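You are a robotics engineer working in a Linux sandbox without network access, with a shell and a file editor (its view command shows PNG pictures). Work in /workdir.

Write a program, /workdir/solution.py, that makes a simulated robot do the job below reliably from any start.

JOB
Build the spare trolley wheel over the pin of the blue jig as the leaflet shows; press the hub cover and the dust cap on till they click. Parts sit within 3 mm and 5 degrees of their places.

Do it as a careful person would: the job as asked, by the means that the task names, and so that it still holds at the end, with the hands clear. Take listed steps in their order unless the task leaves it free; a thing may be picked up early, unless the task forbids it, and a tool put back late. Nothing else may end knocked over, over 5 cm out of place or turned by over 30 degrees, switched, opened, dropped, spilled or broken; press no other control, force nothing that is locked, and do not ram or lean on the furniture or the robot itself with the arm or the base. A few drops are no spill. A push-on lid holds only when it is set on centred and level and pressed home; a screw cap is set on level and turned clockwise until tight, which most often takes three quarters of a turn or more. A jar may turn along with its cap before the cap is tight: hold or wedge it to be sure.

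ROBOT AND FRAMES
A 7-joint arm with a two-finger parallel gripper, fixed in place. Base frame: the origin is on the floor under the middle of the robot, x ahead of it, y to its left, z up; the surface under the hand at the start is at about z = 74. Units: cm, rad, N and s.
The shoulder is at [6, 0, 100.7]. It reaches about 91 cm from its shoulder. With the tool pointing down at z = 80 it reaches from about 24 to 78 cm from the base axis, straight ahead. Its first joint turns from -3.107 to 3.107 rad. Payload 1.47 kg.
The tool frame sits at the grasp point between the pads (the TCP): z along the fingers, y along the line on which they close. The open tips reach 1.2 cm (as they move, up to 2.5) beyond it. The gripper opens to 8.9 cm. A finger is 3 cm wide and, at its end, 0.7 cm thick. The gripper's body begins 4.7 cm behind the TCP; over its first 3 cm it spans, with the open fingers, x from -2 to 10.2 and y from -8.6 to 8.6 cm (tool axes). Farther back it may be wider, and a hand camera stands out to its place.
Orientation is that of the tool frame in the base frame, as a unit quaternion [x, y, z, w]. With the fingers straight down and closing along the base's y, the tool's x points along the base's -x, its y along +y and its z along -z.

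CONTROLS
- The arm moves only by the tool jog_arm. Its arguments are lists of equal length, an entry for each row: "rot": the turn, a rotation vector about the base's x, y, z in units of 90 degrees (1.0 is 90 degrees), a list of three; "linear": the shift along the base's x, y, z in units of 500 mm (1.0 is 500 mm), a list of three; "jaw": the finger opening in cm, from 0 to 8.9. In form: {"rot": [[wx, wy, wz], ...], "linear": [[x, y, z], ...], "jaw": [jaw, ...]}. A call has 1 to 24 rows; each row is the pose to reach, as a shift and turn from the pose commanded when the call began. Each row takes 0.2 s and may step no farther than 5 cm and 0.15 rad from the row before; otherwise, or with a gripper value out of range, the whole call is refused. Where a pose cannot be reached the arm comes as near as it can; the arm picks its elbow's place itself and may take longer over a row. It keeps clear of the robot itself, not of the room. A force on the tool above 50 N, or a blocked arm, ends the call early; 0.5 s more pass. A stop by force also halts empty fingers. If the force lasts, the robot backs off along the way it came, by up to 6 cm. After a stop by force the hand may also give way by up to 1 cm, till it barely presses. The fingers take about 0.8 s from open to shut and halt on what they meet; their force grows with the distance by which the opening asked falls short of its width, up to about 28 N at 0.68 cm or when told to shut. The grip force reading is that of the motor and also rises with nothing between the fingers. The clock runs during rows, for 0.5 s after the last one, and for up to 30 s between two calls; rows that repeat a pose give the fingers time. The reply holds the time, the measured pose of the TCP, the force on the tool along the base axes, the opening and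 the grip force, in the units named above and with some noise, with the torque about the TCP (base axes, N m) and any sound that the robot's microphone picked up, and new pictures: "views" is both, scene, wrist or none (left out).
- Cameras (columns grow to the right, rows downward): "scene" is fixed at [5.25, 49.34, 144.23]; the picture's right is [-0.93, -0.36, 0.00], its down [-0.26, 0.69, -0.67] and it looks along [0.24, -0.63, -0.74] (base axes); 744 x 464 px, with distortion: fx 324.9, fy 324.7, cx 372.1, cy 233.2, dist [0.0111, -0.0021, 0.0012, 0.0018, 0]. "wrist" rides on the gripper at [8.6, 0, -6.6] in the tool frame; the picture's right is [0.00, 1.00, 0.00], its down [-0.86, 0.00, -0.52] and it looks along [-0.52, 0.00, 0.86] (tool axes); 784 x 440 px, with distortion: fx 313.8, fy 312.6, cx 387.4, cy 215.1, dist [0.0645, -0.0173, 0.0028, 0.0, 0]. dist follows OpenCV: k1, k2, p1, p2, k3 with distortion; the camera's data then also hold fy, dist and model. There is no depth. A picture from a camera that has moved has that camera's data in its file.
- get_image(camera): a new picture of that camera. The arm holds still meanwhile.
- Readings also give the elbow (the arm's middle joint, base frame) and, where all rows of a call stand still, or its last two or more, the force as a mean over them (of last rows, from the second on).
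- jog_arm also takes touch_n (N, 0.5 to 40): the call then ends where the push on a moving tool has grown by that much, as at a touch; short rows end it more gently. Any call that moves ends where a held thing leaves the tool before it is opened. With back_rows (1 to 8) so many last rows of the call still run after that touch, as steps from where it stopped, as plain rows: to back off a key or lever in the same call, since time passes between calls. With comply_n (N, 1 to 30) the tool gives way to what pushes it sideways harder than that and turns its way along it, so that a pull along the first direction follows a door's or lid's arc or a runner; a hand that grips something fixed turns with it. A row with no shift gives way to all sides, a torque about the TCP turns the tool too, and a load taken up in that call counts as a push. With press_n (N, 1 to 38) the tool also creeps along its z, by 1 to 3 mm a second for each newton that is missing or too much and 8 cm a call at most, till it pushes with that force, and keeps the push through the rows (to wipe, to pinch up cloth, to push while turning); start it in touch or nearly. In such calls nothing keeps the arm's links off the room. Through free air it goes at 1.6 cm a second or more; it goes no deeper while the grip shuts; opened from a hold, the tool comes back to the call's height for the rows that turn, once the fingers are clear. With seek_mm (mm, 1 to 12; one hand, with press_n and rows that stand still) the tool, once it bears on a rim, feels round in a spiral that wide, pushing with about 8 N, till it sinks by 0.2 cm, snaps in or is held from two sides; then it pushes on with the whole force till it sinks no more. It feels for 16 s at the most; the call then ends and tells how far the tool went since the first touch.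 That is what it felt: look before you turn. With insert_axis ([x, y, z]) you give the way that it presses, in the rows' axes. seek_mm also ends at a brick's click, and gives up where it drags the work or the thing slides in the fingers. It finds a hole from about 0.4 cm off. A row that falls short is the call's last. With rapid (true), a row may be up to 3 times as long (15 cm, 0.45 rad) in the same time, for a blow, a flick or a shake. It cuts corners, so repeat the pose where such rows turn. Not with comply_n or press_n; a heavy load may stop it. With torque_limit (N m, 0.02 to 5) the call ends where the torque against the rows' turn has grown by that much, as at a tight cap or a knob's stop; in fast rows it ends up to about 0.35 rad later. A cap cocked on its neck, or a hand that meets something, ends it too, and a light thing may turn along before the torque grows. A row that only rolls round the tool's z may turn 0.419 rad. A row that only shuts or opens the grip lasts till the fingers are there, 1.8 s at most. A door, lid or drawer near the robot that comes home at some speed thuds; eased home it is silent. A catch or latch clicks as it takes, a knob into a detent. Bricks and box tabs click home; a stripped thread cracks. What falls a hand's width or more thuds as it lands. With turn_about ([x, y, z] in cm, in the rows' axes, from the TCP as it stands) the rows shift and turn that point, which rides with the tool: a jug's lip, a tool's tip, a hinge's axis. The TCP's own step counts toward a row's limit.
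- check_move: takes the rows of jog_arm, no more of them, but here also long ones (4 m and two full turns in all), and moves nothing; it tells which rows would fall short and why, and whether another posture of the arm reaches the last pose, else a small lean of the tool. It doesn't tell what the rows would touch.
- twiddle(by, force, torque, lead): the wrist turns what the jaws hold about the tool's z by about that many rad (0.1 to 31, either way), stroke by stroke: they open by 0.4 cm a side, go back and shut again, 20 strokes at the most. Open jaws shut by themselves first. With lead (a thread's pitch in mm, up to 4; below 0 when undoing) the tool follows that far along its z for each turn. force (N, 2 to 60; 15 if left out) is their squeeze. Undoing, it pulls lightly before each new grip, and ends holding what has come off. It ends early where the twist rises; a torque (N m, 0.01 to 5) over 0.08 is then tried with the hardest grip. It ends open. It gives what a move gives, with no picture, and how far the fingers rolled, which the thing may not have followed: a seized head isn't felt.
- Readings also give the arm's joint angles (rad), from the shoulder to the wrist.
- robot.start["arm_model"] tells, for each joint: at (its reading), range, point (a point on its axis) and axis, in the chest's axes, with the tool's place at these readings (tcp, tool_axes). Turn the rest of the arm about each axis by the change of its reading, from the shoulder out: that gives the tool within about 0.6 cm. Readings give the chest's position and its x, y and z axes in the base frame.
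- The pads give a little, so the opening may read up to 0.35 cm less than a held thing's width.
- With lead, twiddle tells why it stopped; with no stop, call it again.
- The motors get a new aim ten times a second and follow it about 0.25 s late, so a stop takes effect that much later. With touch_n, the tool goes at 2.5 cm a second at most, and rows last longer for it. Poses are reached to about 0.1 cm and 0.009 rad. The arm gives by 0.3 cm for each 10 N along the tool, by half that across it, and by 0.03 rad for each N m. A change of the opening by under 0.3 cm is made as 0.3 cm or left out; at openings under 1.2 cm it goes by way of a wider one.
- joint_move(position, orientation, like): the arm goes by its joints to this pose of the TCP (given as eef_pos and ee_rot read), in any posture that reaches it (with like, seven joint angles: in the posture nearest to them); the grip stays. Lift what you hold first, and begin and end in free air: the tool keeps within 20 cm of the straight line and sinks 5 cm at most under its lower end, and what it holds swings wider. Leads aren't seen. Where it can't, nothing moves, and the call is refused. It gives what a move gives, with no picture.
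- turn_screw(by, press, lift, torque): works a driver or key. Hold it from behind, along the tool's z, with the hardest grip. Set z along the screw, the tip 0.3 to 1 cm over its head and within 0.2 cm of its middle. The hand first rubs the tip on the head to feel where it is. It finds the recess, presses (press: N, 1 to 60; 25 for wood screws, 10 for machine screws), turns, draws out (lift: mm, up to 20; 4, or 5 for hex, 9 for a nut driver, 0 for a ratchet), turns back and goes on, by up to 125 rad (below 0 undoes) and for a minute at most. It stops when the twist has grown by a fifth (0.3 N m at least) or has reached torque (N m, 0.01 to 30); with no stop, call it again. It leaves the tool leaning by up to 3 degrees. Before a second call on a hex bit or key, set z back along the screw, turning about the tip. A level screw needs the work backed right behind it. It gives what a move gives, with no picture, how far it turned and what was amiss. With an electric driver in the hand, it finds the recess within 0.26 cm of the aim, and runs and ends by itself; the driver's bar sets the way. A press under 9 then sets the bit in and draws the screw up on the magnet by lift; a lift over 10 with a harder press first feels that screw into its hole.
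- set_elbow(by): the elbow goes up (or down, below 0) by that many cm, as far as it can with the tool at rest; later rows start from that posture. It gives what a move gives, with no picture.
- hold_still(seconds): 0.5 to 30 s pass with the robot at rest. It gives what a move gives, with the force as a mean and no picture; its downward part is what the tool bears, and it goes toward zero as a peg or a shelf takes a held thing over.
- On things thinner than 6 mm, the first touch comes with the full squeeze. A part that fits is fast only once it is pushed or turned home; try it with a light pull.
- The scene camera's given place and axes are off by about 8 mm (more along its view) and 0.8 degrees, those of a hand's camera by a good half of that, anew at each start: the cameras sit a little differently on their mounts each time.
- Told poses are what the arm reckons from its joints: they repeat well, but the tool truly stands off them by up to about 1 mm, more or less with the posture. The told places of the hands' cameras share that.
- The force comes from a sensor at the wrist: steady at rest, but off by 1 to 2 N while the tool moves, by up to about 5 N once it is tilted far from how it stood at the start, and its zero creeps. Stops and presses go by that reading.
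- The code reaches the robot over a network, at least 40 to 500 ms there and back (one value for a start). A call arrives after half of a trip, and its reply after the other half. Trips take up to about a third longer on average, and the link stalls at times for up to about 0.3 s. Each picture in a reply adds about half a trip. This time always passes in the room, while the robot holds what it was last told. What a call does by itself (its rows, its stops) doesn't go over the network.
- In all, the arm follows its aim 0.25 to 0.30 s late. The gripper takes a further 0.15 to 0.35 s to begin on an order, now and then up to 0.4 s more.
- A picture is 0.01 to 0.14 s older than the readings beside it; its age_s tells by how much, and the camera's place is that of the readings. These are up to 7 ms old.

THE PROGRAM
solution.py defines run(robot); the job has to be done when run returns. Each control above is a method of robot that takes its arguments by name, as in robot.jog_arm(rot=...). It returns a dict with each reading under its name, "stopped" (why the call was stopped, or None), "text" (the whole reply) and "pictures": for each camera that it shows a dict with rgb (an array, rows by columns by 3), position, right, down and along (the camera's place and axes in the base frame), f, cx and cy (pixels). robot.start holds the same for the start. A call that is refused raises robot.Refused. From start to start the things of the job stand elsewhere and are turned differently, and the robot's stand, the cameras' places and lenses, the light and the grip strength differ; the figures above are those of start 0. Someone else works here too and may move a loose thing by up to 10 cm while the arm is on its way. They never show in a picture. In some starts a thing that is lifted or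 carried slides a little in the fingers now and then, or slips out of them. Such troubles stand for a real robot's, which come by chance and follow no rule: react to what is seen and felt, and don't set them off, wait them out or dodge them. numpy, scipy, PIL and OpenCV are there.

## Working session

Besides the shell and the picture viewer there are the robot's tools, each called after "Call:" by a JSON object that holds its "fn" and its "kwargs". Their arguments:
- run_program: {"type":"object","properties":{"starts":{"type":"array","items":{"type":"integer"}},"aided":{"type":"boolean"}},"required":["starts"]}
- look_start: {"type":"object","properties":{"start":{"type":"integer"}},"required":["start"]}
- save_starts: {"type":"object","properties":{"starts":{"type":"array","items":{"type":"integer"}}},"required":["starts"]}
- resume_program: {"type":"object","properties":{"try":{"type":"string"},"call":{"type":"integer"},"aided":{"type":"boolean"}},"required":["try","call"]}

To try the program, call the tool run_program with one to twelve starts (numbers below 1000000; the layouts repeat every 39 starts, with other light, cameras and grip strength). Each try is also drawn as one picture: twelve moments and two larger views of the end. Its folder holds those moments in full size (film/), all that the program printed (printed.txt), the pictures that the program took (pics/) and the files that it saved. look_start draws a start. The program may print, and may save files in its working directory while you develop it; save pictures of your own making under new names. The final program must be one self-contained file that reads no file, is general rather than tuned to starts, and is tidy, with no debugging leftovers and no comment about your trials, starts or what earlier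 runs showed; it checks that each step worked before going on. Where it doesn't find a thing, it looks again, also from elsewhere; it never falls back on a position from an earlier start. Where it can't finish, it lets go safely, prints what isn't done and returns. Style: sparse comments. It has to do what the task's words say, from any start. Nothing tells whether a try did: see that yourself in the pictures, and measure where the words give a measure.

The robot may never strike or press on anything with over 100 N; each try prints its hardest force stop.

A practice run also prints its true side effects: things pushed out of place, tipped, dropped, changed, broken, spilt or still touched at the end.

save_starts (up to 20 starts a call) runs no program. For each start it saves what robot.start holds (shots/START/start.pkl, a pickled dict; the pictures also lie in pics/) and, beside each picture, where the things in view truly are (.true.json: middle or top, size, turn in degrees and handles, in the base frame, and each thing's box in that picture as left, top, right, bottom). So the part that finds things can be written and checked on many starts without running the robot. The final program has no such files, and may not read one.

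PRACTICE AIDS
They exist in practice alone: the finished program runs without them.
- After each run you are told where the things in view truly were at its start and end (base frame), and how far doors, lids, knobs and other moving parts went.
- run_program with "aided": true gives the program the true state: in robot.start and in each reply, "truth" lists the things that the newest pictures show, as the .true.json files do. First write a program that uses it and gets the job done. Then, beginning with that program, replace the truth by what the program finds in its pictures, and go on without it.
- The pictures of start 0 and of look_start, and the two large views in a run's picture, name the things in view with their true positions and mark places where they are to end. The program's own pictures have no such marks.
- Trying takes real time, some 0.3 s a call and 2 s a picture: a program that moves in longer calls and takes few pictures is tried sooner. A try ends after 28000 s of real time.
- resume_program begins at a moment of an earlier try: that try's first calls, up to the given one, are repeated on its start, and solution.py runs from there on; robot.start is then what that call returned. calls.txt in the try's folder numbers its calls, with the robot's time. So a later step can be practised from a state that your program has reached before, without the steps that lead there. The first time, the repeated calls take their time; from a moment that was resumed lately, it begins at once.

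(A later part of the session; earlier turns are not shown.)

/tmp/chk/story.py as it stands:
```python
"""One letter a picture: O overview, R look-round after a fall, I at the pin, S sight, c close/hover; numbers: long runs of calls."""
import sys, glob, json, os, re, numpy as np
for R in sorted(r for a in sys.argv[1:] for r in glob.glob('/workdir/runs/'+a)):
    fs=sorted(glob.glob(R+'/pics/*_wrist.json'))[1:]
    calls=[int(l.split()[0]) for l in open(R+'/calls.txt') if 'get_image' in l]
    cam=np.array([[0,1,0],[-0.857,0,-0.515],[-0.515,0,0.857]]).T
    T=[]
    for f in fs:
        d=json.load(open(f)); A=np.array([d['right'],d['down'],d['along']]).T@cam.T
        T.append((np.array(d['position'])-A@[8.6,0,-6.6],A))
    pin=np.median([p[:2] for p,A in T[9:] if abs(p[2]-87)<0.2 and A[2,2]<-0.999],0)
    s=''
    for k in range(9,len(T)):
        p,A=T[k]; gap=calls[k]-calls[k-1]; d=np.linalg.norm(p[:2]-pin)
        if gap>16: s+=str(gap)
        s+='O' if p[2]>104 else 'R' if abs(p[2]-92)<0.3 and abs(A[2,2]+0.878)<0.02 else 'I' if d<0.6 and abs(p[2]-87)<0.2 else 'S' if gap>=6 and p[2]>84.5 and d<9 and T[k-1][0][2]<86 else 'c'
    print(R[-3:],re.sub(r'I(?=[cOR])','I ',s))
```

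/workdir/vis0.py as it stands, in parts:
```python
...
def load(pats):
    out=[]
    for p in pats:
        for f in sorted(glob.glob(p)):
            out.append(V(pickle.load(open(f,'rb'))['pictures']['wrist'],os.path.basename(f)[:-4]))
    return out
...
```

Call:
{"fn": "run_program", "kwargs": {"starts": [458,459,460,461,462,463,464,465,466,467,468,469]}}

```text
start 458: the program ran to its end; ended at 437 s after 281 calls; force stops 0; side effects: none; picture: runs/063_start458/film.png
truly, at the start (base frame, cm): axle sleeve middle [63.0, 10.3, 77.7], turned -76.0 degrees; ball bearing middle [42.0, 26.6, 74.5], turned -2.0 degrees; spacer tube middle [61.2, 4.5, 75.3], turned -118.0 degrees; hub dish middle [63.5, 28.7, 75.5], turned -99.0 degrees; wheel tyre middle [52.8, 44.0, 75.2], turned -106.0 degrees; ball bearing middle [49.0, 28.5, 74.5], turned -87.0 degrees; hub cover middle [42.6, 11.6, 75.3], turned 8.0 degrees; dust cap middle [57.6, -2.0, 74.6], turned -114.0 degrees; retaining ring middle [48.0, 58.3, 74.6], turned 90.0 degrees; retaining ring middle [47.5, 65.5, 74.6], turned 90.0 degrees
truly, at the end (base frame, cm): axle sleeve middle [55.5, 26.0, 77.8], turned -67.0 degrees; ball bearing middle [55.4, 26.0, 79.4], turned 10.0 degrees; wheel tyre middle [55.4, 25.9, 77.1], turned -122.0 degrees; hub cover middle [55.4, 25.9, 78.5], turned 18.0 degrees; dust cap middle [55.4, 25.9, 79.6], turned -79.0 degrees; peg block middle [63.0, 10.3, 75.3], turned -76.0 degrees; wheel leaflet middle [85.8, 31.5, 87.3], turned -92.0 degrees; retaining ring middle [55.2, 58.0, 74.6], turned 90.0 degrees; thumb nut middle [62.2, 58.2, 74.8], turned 90.0 degrees; retaining ring middle [48.0, 58.3, 74.6], turned 90.0 degrees; cable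 carton middle [44.5, -5.8, 74.8], turned -93.0 degrees; thumb nut middle [69.0, 57.8, 74.8], turned 90.0 degrees
truly, parts that move: flat brown box left lid wing turns from 90 (shut) to 0 (open) degrees: 0 at the start, 0 to 0 on the way, 0 at the end; flat brown box left back ear turns from 90 (shut) to 0 (open) degrees: 0 at the start, 0 to 0 on the way, 0 at the end; flat brown box left side turns from 90 (shut) to 0 (open) degrees: 0 at the start, 0 to 0 on the way, 0 at the end; flat brown box lid flap turns from 90 (shut) to 0 (open) degrees: 0 at the start, 0 to 0 on the way, 0 at the end; flat brown box lid turns from 90 (shut) to 0 (open) degrees: -0 at the start, -0 to -0 on the way, -0 at the end; flat brown box left front ear turns from 90 (shut) to 0 (open) degrees: -0 at the start, -0 to -0 on the way, -0 at the end; flat brown box back wall turns from 90 (shut) to 0 (open) degrees: -0 at the start, -0 to -0 on the way, -0 at the end
The wheel is built.

start 459: the program ran to its end; ended at 408 s after 261 calls; force stops 0; side effects: none; picture: runs/063_start459/film.png
truly, at the start (base frame, cm): axle sleeve middle [75.9, 2.1, 77.7], turned -91.0 degrees; ball bearing middle [66.8, 21.4, 74.5], turned -3.0 degrees; spacer tube middle [76.0, 20.6, 75.3], turned -5.0 degrees; hub dish middle [74.6, 31.9, 75.5], turned -94.0 degrees; wheel tyre middle [52.8, 24.4, 75.2], turned -17.0 degrees; ball bearing middle [67.7, 1.3, 74.5], turned -72.0 degrees; hub cover middle [51.9, 0.2, 75.3], turned -24.0 degrees; dust cap middle [63.5, -13.9, 74.6], turned 65.0 degrees; retaining ring middle [53.0, 43.3, 74.6], turned 90.0 degrees; retaining ring middle [52.5, 50.5, 74.6], turned 90.0 degrees
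truly, at the end (base frame, cm): axle sleeve middle [60.5, 11.0, 77.7], turned -81.0 degrees; wheel tyre middle [60.4, 11.0, 77.1], turned -33.0 degrees; hub cover middle [60.4, 11.0, 78.5], turned -12.0 degrees; dust cap middle [60.4, 11.0, 79.6], turned 90.0 degrees; peg block middle [75.9, 2.1, 75.3], turned -91.0 degrees; wheel leaflet middle [91.7, 9.5, 87.3], turned -91.0 degrees; retaining ring middle [60.2, 43.0, 74.6], turned 90.0 degrees; thumb nut middle [67.2, 43.2, 74.8], turned 90.0 degrees; retaining ring middle [53.0, 43.3, 74.6], turned 90.0 degrees; cable carton middle [49.5, -20.8, 74.8], turned -93.0 degrees; thumb nut middle [74.0, 42.8, 74.8], turned 90.0 degrees
truly, parts that move: flat brown box left back ear turns from 90 (shut) to 0 (open) degrees: 0 at the start, 0 to 0 on the way, 0 at the end; flat brown box left side turns from 90 (shut) to 0 (open) degrees: 0 at the start, 0 to 0 on the way, 0 at the end; flat brown box left front ear turns from 90 (shut) to 0 (open) degrees: -0 at the start, -0 to -0 on the way, -0 at the end; flat brown box left lid wing turns from 90 (shut) to 0 (open) degrees: 0 at the start, 0 to 0 on the way, 0 at the end; flat brown box lid turns from 90 (shut) to 0 (open) degrees: -0 at the start, -0 to -0 on the way, -0 at the end; flat brown box lid flap turns from 90 (shut) to 0 (open) degrees: 0 at the start, 0 to 0 on the way, 0 at the end; flat brown box back wall turns from 90 (shut) to 0 (open) degrees: -0 at the start, -0 to -0 on the way, -0 at the end
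The wheel is built.

start 460: the program ran to its end; ended at 585 s after 319 calls; force stops 0; side effects: none; picture: runs/063_start460/film.png
truly, at the start (base frame, cm): axle sleeve middle [66.3, -6.9, 77.7], turned -117.0 degrees; ball bearing middle [67.6, 7.8, 74.5], turned 165.0 degrees; spacer tube middle [51.6, 11.4, 75.3], turned 142.0 degrees; hub dish middle [67.4, 21.6, 75.5], turned -109.0 degrees; wheel tyre middle [52.5, 23.5, 75.2], turned -90.0 degrees; ball bearing middle [37.7, 6.6, 74.5], turned -171.0 degrees; hub cover middle [47.1, -7.3, 75.3], turned -80.0 degrees; dust cap middle [47.3, 4.9, 74.6], turned 169.0 degrees; retaining ring middle [48.0, 38.3, 74.6], turned 90.0 degrees; retaining ring middle [47.5, 45.5, 74.6], turned 90.0 degrees; retaining ring middle [55.2, 38.0, 74.6], turned 90.0 degrees; retaining ring middle [54.8, 45.3, 74.6], turned 90.0 degrees; thumb nut middle [62.2, 38.2, 74.8], turned 90.0 degrees; retaining ring middle [62.0, 45.4, 74.6], turned 90.0 degrees; ball top platter middle [54.5, 64.0, 77.3], turned -90.0 degrees
truly, at the end (base frame, cm): axle sleeve middle [55.5, 6.0, 77.7], turned -96.0 degrees; wheel tyre middle [55.4, 6.0, 77.1], turned -111.0 degrees; hub cover middle [55.4, 6.0, 78.5], turned -63.0 degrees; dust cap middle [55.4, 6.0, 79.6], turned 160.0 degrees; peg block middle [66.3, -6.9, 75.3], turned -117.0 degrees; wheel leaflet middle [86.7, 11.5, 87.3], turned -91.0 degrees; retaining ring middle [55.2, 38.0, 74.6], turned 90.0 degrees; thumb nut middle [62.2, 38.2, 74.8], turned 90.0 degrees; retaining ring middle [48.0, 38.3, 74.6], turned 90.0 degrees; cable carton middle [44.5, -25.8, 74.8], turned -93.0 degrees; thumb nut middle [69.0, 37.8, 74.8], turned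 90.0 degrees
truly, parts that move: flat brown box left back ear turns from 90 (shut) to 0 (open) degrees: 0 at the start, 0 to 0 on the way, 0 at the end; flat brown box left lid wing turns from 90 (shut) to 0 (open) degrees: 0 at the start, 0 to 0 on the way, 0 at the end; flat brown box left side turns from 90 (shut) to 0 (open) degrees: 0 at the start, 0 to 0 on the way, 0 at the end; flat brown box left front ear turns from 90 (shut) to 0 (open) degrees: -0 at the start, -0 to -0 on the way, -0 at the end; flat brown box lid flap turns from 90 (shut) to 0 (open) degrees: 0 at the start, 0 to 0 on the way, 0 at the end; flat brown box back wall turns from 90 (shut) to 0 (open) degrees: -0 at the start, -0 to -0 on the way, -0 at the end
The wheel is built.

start 461: the program ran to its end; ended at 558 s after 283 calls; force stops 0; side effects: none; picture: runs/063_start461/film.png
truly, at the start (base frame, cm): axle sleeve middle [70.2, 8.0, 77.7], turned -66.0 degrees; ball bearing middle [69.1, -3.0, 74.5], turned -63.0 degrees; spacer tube middle [58.0, -11.7, 75.3], turned -174.0 degrees; hub dish middle [65.7, 24.7, 75.5], turned 146.0 degrees; wheel tyre middle [49.1, 37.2, 75.2], turned 12.0 degrees; ball bearing middle [50.9, -2.8, 74.5], turned -161.0 degrees; hub cover middle [39.0, 12.7, 75.3], turned -92.0 degrees; dust cap middle [62.2, 10.0, 74.6], turned 166.0 degrees; cable carton middle [44.5, -10.8, 74.8], turned -93.0 degrees; ink carton middle [31.0, -10.6, 74.9], turned -86.0 degrees; peg block middle [70.2, 8.0, 75.3], turned -66.0 degrees; flat brown box left back ear middle [47.0, -18.8, 74.1], turned to 0.0 degrees (shut 90.0, open 0.0); flat brown box left side middle [37.8, -18.8, 74.1], turned to 0.0 degrees (shut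 90.0, open 0.0); flat brown box left lid wing middle [56.0, -19.9, 74.1], turned to 0.0 degrees (shut 90.0, open 0.0); flat brown box left front ear middle [28.6, -18.8, 74.1], turned to -0.0 degrees (shut 90.0, open 0.0)
truly, at the end (base frame, cm): axle sleeve middle [55.5, 21.0, 77.7], turned -46.0 degrees; ball bearing middle [55.4, 21.0, 79.3], turned -30.0 degrees; wheel tyre middle [55.4, 21.0, 77.1], turned -6.0 degrees; hub cover middle [55.4, 21.0, 78.5], turned -90.0 degrees; dust cap middle [55.4, 21.0, 79.6], turned -163.0 degrees; peg block middle [70.2, 8.0, 75.3], turned -66.0 degrees; wheel leaflet middle [86.8, 17.7, 87.3], turned -89.0 degrees; retaining ring middle [55.2, 53.0, 74.6], turned 90.0 degrees; thumb nut middle [62.2, 53.2, 74.8], turned 90.0 degrees; retaining ring middle [48.0, 53.3, 74.6], turned 90.0 degrees; cable carton middle [44.5, -10.8, 74.8], turned -93.0 degrees; thumb nut middle [69.0, 52.8, 74.8], turned 90.0 degrees
truly, parts that move: flat brown box left back ear turns from 90 (shut) to 0 (open) degrees: 0 at the start, 0 to 0 on the way, 0 at the end; flat brown box left side turns from 90 (shut) to 0 (open) degrees: 0 at the start, 0 to 0 on the way, 0 at the end; flat brown box left lid wing turns from 90 (shut) to 0 (open) degrees: 0 at the start, 0 to 0 on the way, 0 at the end; flat brown box left front ear turns from 90 (shut) to 0 (open) degrees: -0 at the start, -0 to -0 on the way, -0 at the end; flat brown box lid flap turns from 90 (shut) to 0 (open) degrees: 0 at the start, 0 to 0 on the way, 0 at the end; flat brown box lid turns from 90 (shut) to 0 (open) degrees: -0 at the start, -0 to -0 on the way, -0 at the end; flat brown box back wall turns from 90 (shut) to 0 (open) degrees: -0 at the start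, -0 to -0 on the way, -0 at the end
The wheel is built.

start 462: the program ran to its end; ended at 445 s after 258 calls; force stops 0; side effects: none; picture: runs/063_start462/film.png
truly, at the start (base frame, cm): axle sleeve middle [70.1, 6.6, 77.7], turned -121.0 degrees; ball bearing middle [53.5, 9.2, 74.5], turned -141.0 degrees; spacer tube middle [59.5, 6.5, 75.3], turned 7.0 degrees; hub dish middle [70.6, 23.2, 75.5], turned -6.0 degrees; wheel tyre middle [43.7, 27.6, 75.2], turned -103.0 degrees; ball bearing middle [45.1, 10.9, 74.5], turned -147.0 degrees; hub cover middle [43.4, -3.3, 75.3], turned 30.0 degrees; dust cap middle [63.6, -1.8, 74.6], turned 113.0 degrees; cable carton middle [49.5, -15.8, 74.8], turned -93.0 degrees; ink carton middle [36.0, -15.6, 74.9], turned -86.0 degrees; flat brown box left side middle [42.8, -23.8, 74.1], turned to 0.0 degrees (shut 90.0, open 0.0); flat brown box left back ear middle [52.0, -23.8, 74.1], turned to 0.0 degrees (shut 90.0, open 0.0); flat brown box left front ear middle [33.6, -23.8, 74.1], turned to -0.0 degrees (shut 90.0, open 0.0); flat brown box left lid wing middle [61.0, -24.9, 74.1], turned to 0.0 degrees (shut 90.0, open 0.0); flat brown box middle [42.8, -36.0, 74.1], turned -90.0 degrees; flat brown box back wall middle [52.0, -36.0, 74.1], turned to -0.0 degrees (shut 90.0, open 0.0)
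truly, at the end (base frame, cm): axle sleeve middle [60.5, 16.0, 77.8], turned -110.0 degrees; wheel tyre middle [60.5, 16.0, 77.1], turned -123.0 degrees; hub cover middle [60.5, 16.0, 78.5], turned 50.0 degrees; dust cap middle [60.5, 16.0, 79.6], turned 131.0 degrees; peg block middle [70.1, 6.6, 75.3], turned -121.0 degrees; wheel leaflet middle [90.0, 16.8, 87.3], turned -91.0 degrees; retaining ring middle [60.2, 48.0, 74.6], turned 90.0 degrees; thumb nut middle [67.2, 48.2, 74.8], turned 90.0 degrees; retaining ring middle [53.0, 48.3, 74.6], turned 90.0 degrees; cable carton middle [49.5, -15.8, 74.8], turned -93.0 degrees; thumb nut middle [74.0, 47.8, 74.8], turned 90.0 degrees
truly, parts that move: flat brown box left side turns from 90 (shut) to 0 (open) degrees: 0 at the start, 0 to 0 on the way, 0 at the end; flat brown box left back ear turns from 90 (shut) to 0 (open) degrees: 0 at the start, 0 to 0 on the way, 0 at the end; flat brown box left front ear turns from 90 (shut) to 0 (open) degrees: -0 at the start, -0 to -0 on the way, -0 at the end; flat brown box left lid wing turns from 90 (shut) to 0 (open) degrees: 0 at the start, 0 to 0 on the way, 0 at the end; flat brown box back wall turns from 90 (shut) to 0 (open) degrees: -0 at the start, -0 to -0 on the way, -0 at the end; flat brown box lid turns from 90 (shut) to 0 (open) degrees: -0 at the start, -0 to -0 on the way, -0 at the end
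The wheel is built.

start 463: the program ran to its end; ended at 462 s after 300 calls; force stops 0; side effects: none; picture: runs/063_start463/film.png
truly, at the start (base frame, cm): axle sleeve middle [73.5, -2.3, 77.7], turned -87.0 degrees; ball bearing middle [66.6, 20.9, 74.5], turned -52.0 degrees; spacer tube middle [77.4, 17.8, 75.3], turned 21.0 degrees; hub dish middle [71.1, 36.6, 75.5], turned -99.0 degrees; wheel tyre middle [48.2, 30.3, 75.2], turned 74.0 degrees; ball bearing middle [67.4, 13.6, 74.5], turned -95.0 degrees; hub cover middle [46.2, 11.3, 75.3], turned 128.0 degrees; dust cap middle [59.7, 0.7, 74.6], turned 117.0 degrees; ink carton middle [36.0, -15.6, 74.9], turned -86.0 degrees; cable carton middle [49.5, -15.8, 74.8], turned -93.0 degrees
truly, at the end (base frame, cm): axle sleeve middle [60.4, 16.0, 77.7], turned -65.0 degrees; wheel tyre middle [60.3, 16.0, 77.1], turned 54.0 degrees; ball bearing middle [60.4, 16.0, 79.4], turned -75.0 degrees; hub cover middle [60.4, 16.0, 78.5], turned 129.0 degrees; dust cap middle [60.4, 16.0, 79.6], turned 132.0 degrees; peg block middle [73.5, -2.3, 75.3], turned -87.0 degrees; wheel leaflet middle [91.1, 17.2, 87.3], turned -92.0 degrees; retaining ring middle [60.2, 48.0, 74.6], turned 90.0 degrees; thumb nut middle [67.2, 48.2, 74.8], turned 90.0 degrees; retaining ring middle [53.0, 48.3, 74.6], turned 90.0 degrees; cable carton middle [49.5, -15.8, 74.8], turned -93.0 degrees; thumb nut middle [74.0, 47.8, 74.8], turned 90.0 degrees
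truly, parts that move: flat brown box left back ear turns from 90 (shut) to 0 (open) degrees: 0 at the start, 0 to 0 on the way, 0 at the end; flat brown box left lid wing turns from 90 (shut) to 0 (open) degrees: 0 at the start, 0 to 0 on the way, 0 at the end; flat brown box left side turns from 90 (shut) to 0 (open) degrees: 0 at the start, 0 to 0 on the way, 0 at the end; flat brown box left front ear turns from 90 (shut) to 0 (open) degrees: -0 at the start, -0 to -0 on the way, -0 at the end; flat brown box lid flap turns from 90 (shut) to 0 (open) degrees: 0 at the start, 0 to 0 on the way, 0 at the end; flat brown box lid turns from 90 (shut) to 0 (open) degrees: -0 at the start, -0 to -0 on the way, -0 at the end
The wheel is built.

start 464: the program ran to its end; ended at 428 s after 251 calls; force stops 0; side effects: none; picture: runs/063_start464/film.png
truly, at the start (base frame, cm): axle sleeve middle [64.7, -0.6, 77.7], turned -92.0 degrees; ball bearing middle [69.8, 17.9, 74.5], turned 123.0 degrees; spacer tube middle [67.6, 8.7, 75.3], turned -75.0 degrees; hub dish middle [39.8, 38.9, 75.5], turned -176.0 degrees; wheel tyre middle [41.0, 19.0, 75.2], turned -53.0 degrees; ball bearing middle [73.7, -9.4, 74.5], turned -163.0 degrees; hub cover middle [47.8, -1.6, 75.3], turned 99.0 degrees; dust cap middle [53.8, -14.3, 74.6], turned -90.0 degrees; retaining ring middle [48.0, 48.3, 74.6], turned 90.0 degrees; retaining ring middle [55.2, 48.0, 74.6], turned 90.0 degrees; retaining ring middle [47.5, 55.5, 74.6], turned 90.0 degrees; thumb nut middle [62.2, 48.2, 74.8], turned 90.0 degrees; retaining ring middle [54.8, 55.3, 74.6], turned 90.0 degrees
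truly, at the end (base frame, cm): axle sleeve middle [55.5, 16.0, 77.8], turned -74.0 degrees; wheel tyre middle [55.4, 16.0, 77.1], turned -64.0 degrees; ball bearing middle [55.5, 16.0, 79.3], turned -33.0 degrees; hub cover middle [55.4, 16.0, 78.5], turned 119.0 degrees; dust cap middle [55.4, 16.0, 79.6], turned -58.0 degrees; peg block middle [64.7, -0.6, 75.3], turned -92.0 degrees; wheel leaflet middle [85.2, 15.3, 87.3], turned -89.0 degrees; retaining ring middle [55.2, 48.0, 74.6], turned 90.0 degrees; thumb nut middle [62.2, 48.2, 74.8], turned 90.0 degrees; retaining ring middle [48.0, 48.3, 74.6], turned 90.0 degrees; cable carton middle [44.5, -15.8, 74.8], turned -93.0 degrees; thumb nut middle [69.0, 47.8, 74.8], turned 90.0 degrees
truly, parts that move: flat brown box left back ear turns from 90 (shut) to 0 (open) degrees: 0 at the start, 0 to 0 on the way, 0 at the end; flat brown box left lid wing turns from 90 (shut) to 0 (open) degrees: 0 at the start, 0 to 0 on the way, 0 at the end; flat brown box left side turns from 90 (shut) to 0 (open) degrees: 0 at the start, 0 to 0 on the way, 0 at the end; flat brown box left front ear turns from 90 (shut) to 0 (open) degrees: -0 at the start, -0 to -0 on the way, -0 at the end; flat brown box lid flap turns from 90 (shut) to 0 (open) degrees: 0 at the start, 0 to 0 on the way, 0 at the end; flat brown box lid turns from 90 (shut) to 0 (open) degrees: -0 at the start, -0 to -0 on the way, -0 at the end; flat brown box back wall turns from 90 (shut) to 0 (open) degrees: -0 at the start, -0 to -0 on the way, -0 at the end
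The wheel is built.

start 465: the program ran to its end; ended at 548 s after 326 calls; force stops 0; side effects: none; picture: runs/063_start465/film.png
truly, at the start (base frame, cm): axle sleeve middle [71.4, 11.1, 77.7], turned -61.0 degrees; ball bearing middle [59.3, 12.5, 74.5], turned -91.0 degrees; spacer tube middle [40.1, 18.2, 75.3], turned 150.0 degrees; hub dish middle [67.0, 42.1, 75.5], turned 98.0 degrees; wheel tyre middle [42.0, 33.8, 75.2], turned -36.0 degrees; ball bearing middle [59.1, 4.1, 74.5], turned 110.0 degrees; hub cover middle [48.1, 5.4, 75.3], turned 54.0 degrees; dust cap middle [64.2, 24.2, 74.6], turned -62.0 degrees
truly, at the end (base frame, cm): axle sleeve middle [55.5, 21.0, 77.7], turned -42.0 degrees; wheel tyre middle [55.5, 21.0, 77.1], turned -59.0 degrees; hub cover middle [55.5, 21.0, 78.5], turned 68.0 degrees; dust cap middle [55.5, 21.0, 79.6], turned -56.0 degrees; peg block middle [71.4, 11.1, 75.3], turned -61.0 degrees; wheel leaflet middle [86.5, 16.4, 87.3], turned -89.0 degrees; retaining ring middle [55.2, 53.0, 74.6], turned 90.0 degrees; thumb nut middle [62.2, 53.2, 74.8], turned 90.0 degrees; retaining ring middle [48.0, 53.3, 74.6], turned 90.0 degrees; cable carton middle [44.5, -10.8, 74.8], turned -93.0 degrees; thumb nut middle [69.0, 52.8, 74.8], turned 90.0 degrees
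truly, parts that move: flat brown box left back ear turns from 90 (shut) to 0 (open) degrees: 0 at the start, 0 to 0 on the way, 0 at the end; flat brown box left lid wing turns from 90 (shut) to 0 (open) degrees: 0 at the start, 0 to 0 on the way, 0 at the end; flat brown box left side turns from 90 (shut) to 0 (open) degrees: 0 at the start, 0 to 0 on the way, 0 at the end; flat brown box lid flap turns from 90 (shut) to 0 (open) degrees: 0 at the start, 0 to 0 on the way, 0 at the end; flat brown box left front ear turns from 90 (shut) to 0 (open) degrees: -0 at the start, -0 to -0 on the way, -0 at the end; flat brown box back wall turns from 90 (shut) to 0 (open) degrees: -0 at the start, -0 to -0 on the way, -0 at the end; flat brown box lid turns from 90 (shut) to 0 (open) degrees: -0 at the start, -0 to -0 on the way, -0 at the end
The wheel is built.

start 466: the program ran to its end; ended at 425 s after 245 calls; force stops 0; side effects: none; picture: runs/063_start466/film.png
truly, at the start (base frame, cm): axle sleeve middle [56.5, 11.3, 77.7], turned -125.0 degrees; ball bearing middle [37.6, 26.4, 74.5], turned -173.0 degrees; spacer tube middle [63.5, 9.8, 75.3], turned -159.0 degrees; hub dish middle [63.0, 36.6, 75.5], turned -157.0 degrees; wheel tyre middle [38.9, 43.9, 75.2], turned -5.0 degrees; ball bearing middle [62.9, 23.4, 74.5], turned -61.0 degrees; hub cover middle [37.4, 14.2, 75.3], turned 152.0 degrees; dust cap middle [62.1, 3.0, 74.6], turned 167.0 degrees
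truly, at the end (base frame, cm): axle sleeve middle [55.5, 26.0, 77.8], turned -100.0 degrees; wheel tyre middle [55.4, 26.0, 77.1], turned -31.0 degrees; hub cover middle [55.4, 26.0, 78.5], turned 155.0 degrees; dust cap middle [55.4, 26.0, 79.6], turned -167.0 degrees; peg block middle [56.5, 11.3, 75.3], turned -125.0 degrees; wheel leaflet middle [85.8, 23.9, 87.3], turned -89.0 degrees; retaining ring middle [48.0, 58.3, 74.6], turned 90.0 degrees; cable carton middle [44.5, -5.8, 74.8], turned -93.0 degrees
truly, parts that move: flat brown box left lid wing turns from 90 (shut) to 0 (open) degrees: 0 at the start, 0 to 0 on the way, 0 at the end; flat brown box left back ear turns from 90 (shut) to 0 (open) degrees: 0 at the start, 0 to 0 on the way, 0 at the end; flat brown box left side turns from 90 (shut) to 0 (open) degrees: 0 at the start, 0 to 0 on the way, 0 at the end; flat brown box lid turns from 90 (shut) to 0 (open) degrees: -0 at the start, -0 to -0 on the way, -0 at the end; flat brown box lid flap turns from 90 (shut) to 0 (open) degrees: 0 at the start, 0 to 0 on the way, 0 at the end; flat brown box left front ear turns from 90 (shut) to 0 (open) degrees: -0 at the start, -0 to -0 on the way, -0 at the end
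The wheel is built.

start 467: the program ran to its end; ended at 606 s after 365 calls; force stops 0; side effects: none; picture: runs/063_start467/film.png
truly, at the start (base frame, cm): axle sleeve middle [74.5, 17.1, 77.7], turned -125.0 degrees; ball bearing middle [65.2, 10.6, 74.5], turned 72.0 degrees; spacer tube middle [60.7, -0.8, 75.3], turned 146.0 degrees; hub dish middle [64.4, 33.8, 75.5], turned -11.0 degrees; wheel tyre middle [45.7, 40.4, 75.2], turned 14.0 degrees; ball bearing middle [67.6, -7.5, 74.5], turned -144.0 degrees; hub cover middle [50.3, 2.7, 75.3], turned 167.0 degrees; dust cap middle [52.6, 25.7, 74.6], turned 89.0 degrees; ink carton middle [36.0, -10.6, 74.9], turned -86.0 degrees; cable carton middle [49.5, -10.8, 74.8], turned -93.0 degrees; flat brown box left side middle [42.8, -18.8, 74.1], turned to 0.0 degrees (shut 90.0, open 0.0); flat brown box left front ear middle [33.6, -18.8, 74.1], turned to -0.0 degrees (shut 90.0, open 0.0); flat brown box left back ear middle [52.0, -18.8, 74.1], turned to 0.0 degrees (shut 90.0, open 0.0)
truly, at the end (base frame, cm): axle sleeve middle [60.5, 21.0, 77.8], turned -96.0 degrees; wheel tyre middle [60.4, 21.0, 77.1], turned -10.0 degrees; hub cover middle [60.4, 21.0, 78.5], turned -174.0 degrees; dust cap middle [60.4, 21.0, 79.6], turned 100.0 degrees; peg block middle [74.5, 17.1, 75.3], turned -125.0 degrees; wheel leaflet middle [91.9, 23.1, 87.3], turned -89.0 degrees; retaining ring middle [60.2, 53.0, 74.6], turned 90.0 degrees; retaining ring middle [53.0, 53.3, 74.6], turned 90.0 degrees; cable carton middle [49.5, -10.8, 74.8], turned -93.0 degrees
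truly, parts that move: flat brown box left side turns from 90 (shut) to 0 (open) degrees: 0 at the start, 0 to 0 on the way, 0 at the end; flat brown box left front ear turns from 90 (shut) to 0 (open) degrees: -0 at the start, -0 to -0 on the way, -0 at the end; flat brown box left back ear turns from 90 (shut) to 0 (open) degrees: 0 at the start, 0 to 0 on the way, 0 at the end; flat brown box left lid wing turns from 90 (shut) to 0 (open) degrees: 0 at the start, 0 to 0 on the way, 0 at the end; flat brown box lid flap turns from 90 (shut) to 0 (open) degrees: 0 at the start, 0 to 0 on the way, 0 at the end; flat brown box lid turns from 90 (shut) to 0 (open) degrees: -0 at the start, -0 to -0 on the way, -0 at the end; flat brown box back wall turns from 90 (shut) to 0 (open) degrees: -0 at the start, -0 to -0 on the way, -0 at the end
The wheel is built.

start 468: the program ran to its end; ended at 547 s after 292 calls; force stops 0; side effects: none; picture: runs/063_start468/film.png
truly, at the start (base frame, cm): axle sleeve middle [76.4, 20.3, 77.7], turned -87.0 degrees; ball bearing middle [58.7, 31.6, 74.5], turned -143.0 degrees; spacer tube middle [42.4, 3.2, 75.3], turned 119.0 degrees; hub dish middle [74.7, 33.7, 75.5], turned -94.0 degrees; wheel tyre middle [45.8, 29.7, 75.2], turned 98.0 degrees; ball bearing middle [64.7, 29.1, 74.5], turned -161.0 degrees; hub cover middle [45.6, 12.8, 75.3], turned -167.0 degrees; dust cap middle [67.5, 10.7, 74.6], turned 67.0 degrees; flat brown box left side middle [42.8, -18.8, 74.1], turned to 0.0 degrees (shut 90.0, open 0.0); flat brown box middle [42.8, -31.0, 74.1], turned -90.0 degrees; flat brown box left back ear middle [52.0, -18.8, 74.1], turned to 0.0 degrees (shut 90.0, open 0.0); flat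 brown box back wall middle [52.0, -31.0, 74.1], turned to -0.0 degrees (shut 90.0, open 0.0); cable carton middle [49.5, -10.8, 74.8], turned -93.0 degrees; flat brown box left front ear middle [33.6, -18.8, 74.1], turned to -0.0 degrees (shut 90.0, open 0.0); flat brown box front wall middle [33.7, -31.0, 74.1], turned to -0.0 degrees (shut 90.0, open 0.0); ink carton middle [36.0, -10.6, 74.9], turned -86.0 degrees
truly, at the end (base frame, cm): axle sleeve middle [60.5, 21.0, 77.8], turned -87.0 degrees; ball bearing middle [60.5, 21.0, 79.4], turned 172.0 degrees; wheel tyre middle [60.5, 20.9, 77.1], turned 38.0 degrees; hub cover middle [60.5, 20.9, 78.5], turned -164.0 degrees; dust cap middle [60.5, 20.9, 79.6], turned 98.0 degrees; peg block middle [76.4, 20.3, 75.3], turned -87.0 degrees; wheel leaflet middle [91.4, 21.0, 87.3], turned -90.0 degrees; retaining ring middle [60.2, 53.0, 74.6], turned 90.0 degrees; thumb nut middle [67.2, 53.2, 74.8], turned 90.0 degrees; retaining ring middle [53.0, 53.3, 74.6], turned 90.0 degrees; cable carton middle [49.5, -10.8, 74.8], turned -93.0 degrees; thumb nut middle [74.0, 52.8, 74.8], turned 90.0 degrees
truly, parts that move: flat brown box left side turns from 90 (shut) to 0 (open) degrees: 0 at the start, 0 to 0 on the way, 0 at the end; flat brown box left back ear turns from 90 (shut) to 0 (open) degrees: 0 at the start, 0 to 0 on the way, 0 at the end; flat brown box back wall turns from 90 (shut) to 0 (open) degrees: -0 at the start, -0 to -0 on the way, -0 at the end; flat brown box left front ear turns from 90 (shut) to 0 (open) degrees: -0 at the start, -0 to -0 on the way, -0 at the end; flat brown box front wall turns from 90 (shut) to 0 (open) degrees: -0 at the start, -0 to -0 on the way, -0 at the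 end; flat brown box left lid wing turns from 90 (shut) to 0 (open) degrees: 0 at the start, 0 to 0 on the way, 0 at the end; flat brown box wall top turns from 90 (shut) to 0 (open) degrees: -0 at the start, -0 to -0 on the way, -0 at the end; flat brown box inner wall turns from 90 (shut) to 0 (open) degrees: -0 at the start, -0 to -0 on the way, -0 at the end
The wheel is built.

start 469: the program ran to its end; ended at 515 s after 335 calls; force stops 0; side effects: none; picture: runs/063_start469/film.png
truly, at the start (base frame, cm): axle sleeve middle [66.5, 1.4, 77.7], turned -103.0 degrees; ball bearing middle [71.6, 27.9, 74.5], turned 74.0 degrees; spacer tube middle [73.1, 16.8, 75.3], turned -177.0 degrees; hub dish middle [69.9, 43.1, 75.5], turned -78.0 degrees; wheel tyre middle [49.7, 39.3, 75.2], turned -82.0 degrees; ball bearing middle [65.3, 12.9, 74.5], turned -167.0 degrees; hub cover middle [44.2, 9.7, 75.3], turned 60.0 degrees; dust cap middle [57.2, 13.4, 74.6], turned -173.0 degrees; ink carton middle [36.0, -10.6, 74.9], turned -86.0 degrees; cable carton middle [49.5, -10.8, 74.8], turned -93.0 degrees; flat brown box left side middle [42.8, -18.8, 74.1], turned to 0.0 degrees (shut 90.0, open 0.0); flat brown box left front ear middle [33.6, -18.8, 74.1], turned to -0.0 degrees (shut 90.0, open 0.0); flat brown box left back ear middle [52.0, -18.8, 74.1], turned to 0.0 degrees (shut 90.0, open 0.0); flat brown box middle [42.8, -31.0, 74.1], turned -90.0 degrees; flat brown box front wall middle [33.7, -31.0, 74.1], turned to -0.0 degrees (shut 90.0, open 0.0); flat brown box wall top middle [30.8, -31.0, 74.1], turned to -0.0 degrees (shut 90.0, open 0.0)
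truly, at the end (base frame, cm): axle sleeve middle [60.5, 21.0, 77.8], turned -84.0 degrees; wheel tyre middle [60.4, 21.0, 77.1], turned -101.0 degrees; ball bearing middle [60.4, 21.0, 79.4], turned -102.0 degrees; hub cover middle [60.4, 21.0, 78.5], turned 67.0 degrees; dust cap middle [60.4, 21.0, 79.6], turned 175.0 degrees; peg block middle [66.5, 1.4, 75.3], turned -103.0 degrees; wheel leaflet middle [91.4, 21.0, 87.3], turned -90.0 degrees; retaining ring middle [60.2, 53.0, 74.6], turned 90.0 degrees; thumb nut middle [67.2, 53.2, 74.8], turned 90.0 degrees; retaining ring middle [53.0, 53.3, 74.6], turned 90.0 degrees; cable carton middle [49.5, -10.8, 74.8], turned -93.0 degrees; thumb nut middle [74.0, 52.8, 74.8], turned 90.0 degrees
truly, parts that move: flat brown box left side turns from 90 (shut) to 0 (open) degrees: 0 at the start, 0 to 0 on the way, 0 at the end; flat brown box left front ear turns from 90 (shut) to 0 (open) degrees: -0 at the start, -0 to -0 on the way, -0 at the end; flat brown box left back ear turns from 90 (shut) to 0 (open) degrees: 0 at the start, 0 to 0 on the way, 0 at the end; flat brown box front wall turns from 90 (shut) to 0 (open) degrees: -0 at the start, -0 to -0 on the way, -0 at the end; flat brown box wall top turns from 90 (shut) to 0 (open) degrees: -0 at the start, -0 to -0 on the way, -0 at the end; flat brown box left lid wing turns from 90 (shut) to 0 (open) degrees: 0 at the start, 0 to 0 on the way, 0 at the end; flat brown box lid flap turns from 90 (shut) to 0 (open) degrees: 0 at the start, 0 to 0 on the way, 0 at the end
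The wheel is built.
```

```bash
cd /workdir && python /tmp/chk/story.py '063*'; grep -n "#" solution.py | cut -c1-170; grep -nE "open\(|pickle|truth|import" solution.py; wc -l solution.py; awk 'length>135' solution.py | wc -l
```

```text
458 OOccSII ccSII ccS27II OOccSII OOccSII ccSIII ccSI20II ccSIII
459 OOccSII ccSII ccSII OOccSII OOccSII ccSIII ccSI20II ccSIII
460 OOccSII ccRRcSII ccOOccSII OOccOOccSII OOccSII ccSIII ccSI22II ccSIII
461 OOccSII ccSII OOccS23II OOccOOccSII OOccSII ccRRcSIII ccSII ccSIII
462 OOccSII ccS17II ccOOccSII OOccSII OOccSII ccSIII ccSII ccSIII
463 OOccS19II ccSII ccSII OOccOOccSII OOccSII ccSIII ccSI20II ccSIII
464 OOccSII ccSII ccSII OOcccSII OOccSII ccSIII ccSII OOccSIII
465 OOccSII ccS17II ccOOccS24II OOccSII OOccOOccSII ccSIII ccSI18II ccSIII
466 OOccSII ccSII ccSII OOccSII OOccSII ccSIII ccSII ccSIII
467 OOccSII ccS22I39I38II ccSII OOccSII OOccOOccSII ccSIII ccSIII ccSIII
468 OOccSII ccSII ccOOccSII OOccSII OOccRRcSII ccSIII ccSI20II ccSIII
469 OOccSII ccSI45II ccSII OOcccSII OOccOOccSII ccSIII ccSI17II ccSIII
12:# Half sections (radius, height) of the round things; a trailing 0 marks a corner that shows no clear edge.
239:            # The last move swells the outline: blur makes small things look larger or smaller, not nearer.
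345:# Mean and spread of log(R/G), log(B/G) and log(G), taken against the table.
351:# What shows from above: rims (radius, height) and coloured rings (radius, height, colour).
370:# Things that a fallen tube may come to rest on, with the height of their flat face.
451:            # The inner ring of a bearing looks much the same.
623:                # There are more ways from higher up, and with the wrist off its stop.
659:# A part whose underside is higher above the jig's plate than this still rests on the sleeve's end.
661:# The leaflet's order: each part with its seat above the jig's plate.
664:# Width between the pads, height of the fingers' lowest corner, rise of their end allowed at the part, shift sideways.
668:# For turning a part over: the hand's lean as it grips, its lean as it lets go, and the TCP's height then.
670:# For pressing a part home: the opening, the height on the part at which the finger tips bear, and the most force.
673:# Views of the jig for the camera's calibration: the tool's turn, and its place from the jig in its own axes.
721:        # Leaning back here lets the hand stand the tube up without getting down to the table.
727:            # A tube that lies against something is taken by its ends and laid in the open first.
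733:    # Leaning adds reach.
774:            # The shorter way round leads past the wrist's stop.
857:                # Leaning keeps the part in the picture.
873:            # From one side alone, a standing tube looks much like a lying one.
929:        # The pads centre the part and set it square to their closing line.
934:            # The hand has to lie nearly flat to stand the tube up; pointing across keeps the forearm off the table.
1023:                # A bearing is so close a fit that it binds at some angles.
1033:                # A flat hand reaches below the tube, and has no room to turn.
1121:        # The bare pin has nearly the sleeve's outline.
1177:                # Lifting a tube that is stuck half way would pull out what is inside it.
2:from functools import cached_property
4:import cv2
5:import numpy as np
6:from scipy.optimize import least_squares
7:from scipy.signal import fftconvolve
8:from scipy.spatial.transform import Rotation
1229 solution.py
2
```

```bash
cd /workdir && cat > /tmp/chk/events.py <<'EOF'
import sys, glob, json, os, re, numpy as np, cv2
cam=np.array([[0,1,0],[-0.857,0,-0.515],[-0.515,0,0.857]]).T
rows=[];inner=[]
for R in sorted(glob.glob('/workdir/runs/'+sys.argv[1])):
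    fs=sorted(glob.glob(R+'/pics/*_wrist.json'))[1:]
    L=[l.split() for l in open(R+'/calls.txt')]
    calls=[int(l[0]) for l in L if l[-1]=='get_image']
    T=[]
    for f in fs:
        d=json.load(open(f)); A=np.array([d['right'],d['down'],d['along']]).T@cam.T
        T.append((np.array(d['position'])-A@[8.6,0,-6.6],A))
    pin=np.median([p[:2] for p,A in T[9:] if abs(p[2]-87)<0.2 and A[2,2]<-0.999],0)
    s='.'*9
    for k in range(9,len(T)):
        p,A=T[k]; gap=calls[k]-calls[k-1]; d=np.linalg.norm(p[:2]-pin)
        s+='O' if p[2]>104 else 'R' if abs(p[2]-92)<0.3 and abs(A[2,2]+0.878)<0.02 else 'I' if d<0.6 and abs(p[2]-87)<0.2 else 'S' if gap>=6 and p[2]>84.5 and d<9 and T[k-1][0][2]<86 else 'c'
    im=lambda k: cv2.imread(fs[k][:-5]+'.png')
    for m in re.finditer('cc(OO|RR)',s):
        k=m.start(); print(R[-3:],m.group(),'calls after hover',calls[k+2]-calls[k+1])
        if 'R' in m.group() or calls[k+2]-calls[k+1]>6:
            t=[cv2.resize(im(j),(392,220),interpolation=cv2.INTER_AREA) for j in range(k+1,k+5)]
            cv2.putText(t[0],R[-3:],(3,18),0,0.6,(0,0,255),2); rows.append(np.hstack(t))
    ends=[m.end()-1 for m in re.finditer('I+',s)]
    col=[cv2.resize(im(j)[70:310,272:512],(160,160),interpolation=cv2.INTER_AREA) for j in ends]
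    cv2.putText(col[0],R[-3:],(3,18),0,0.6,(0,0,255),2); inner.append(np.vstack(col))
cv2.imwrite('/tmp/chk/a.png',np.vstack(rows)); cv2.imwrite('/tmp/chk/b.png',np.hstack(inner))
EOF
python /tmp/chk/events.py '063*'
```

```text
460 ccRR calls after hover 10
460 ccOO calls after hover 5
460 ccOO calls after hover 13
461 ccOO calls after hover 5
461 ccRR calls after hover 8
462 ccOO calls after hover 5
463 ccOO calls after hover 13
465 ccOO calls after hover 5
465 ccOO calls after hover 13
467 ccOO calls after hover 13
468 ccOO calls after hover 5
468 ccRR calls after hover 10
469 ccOO calls after hover 13
```

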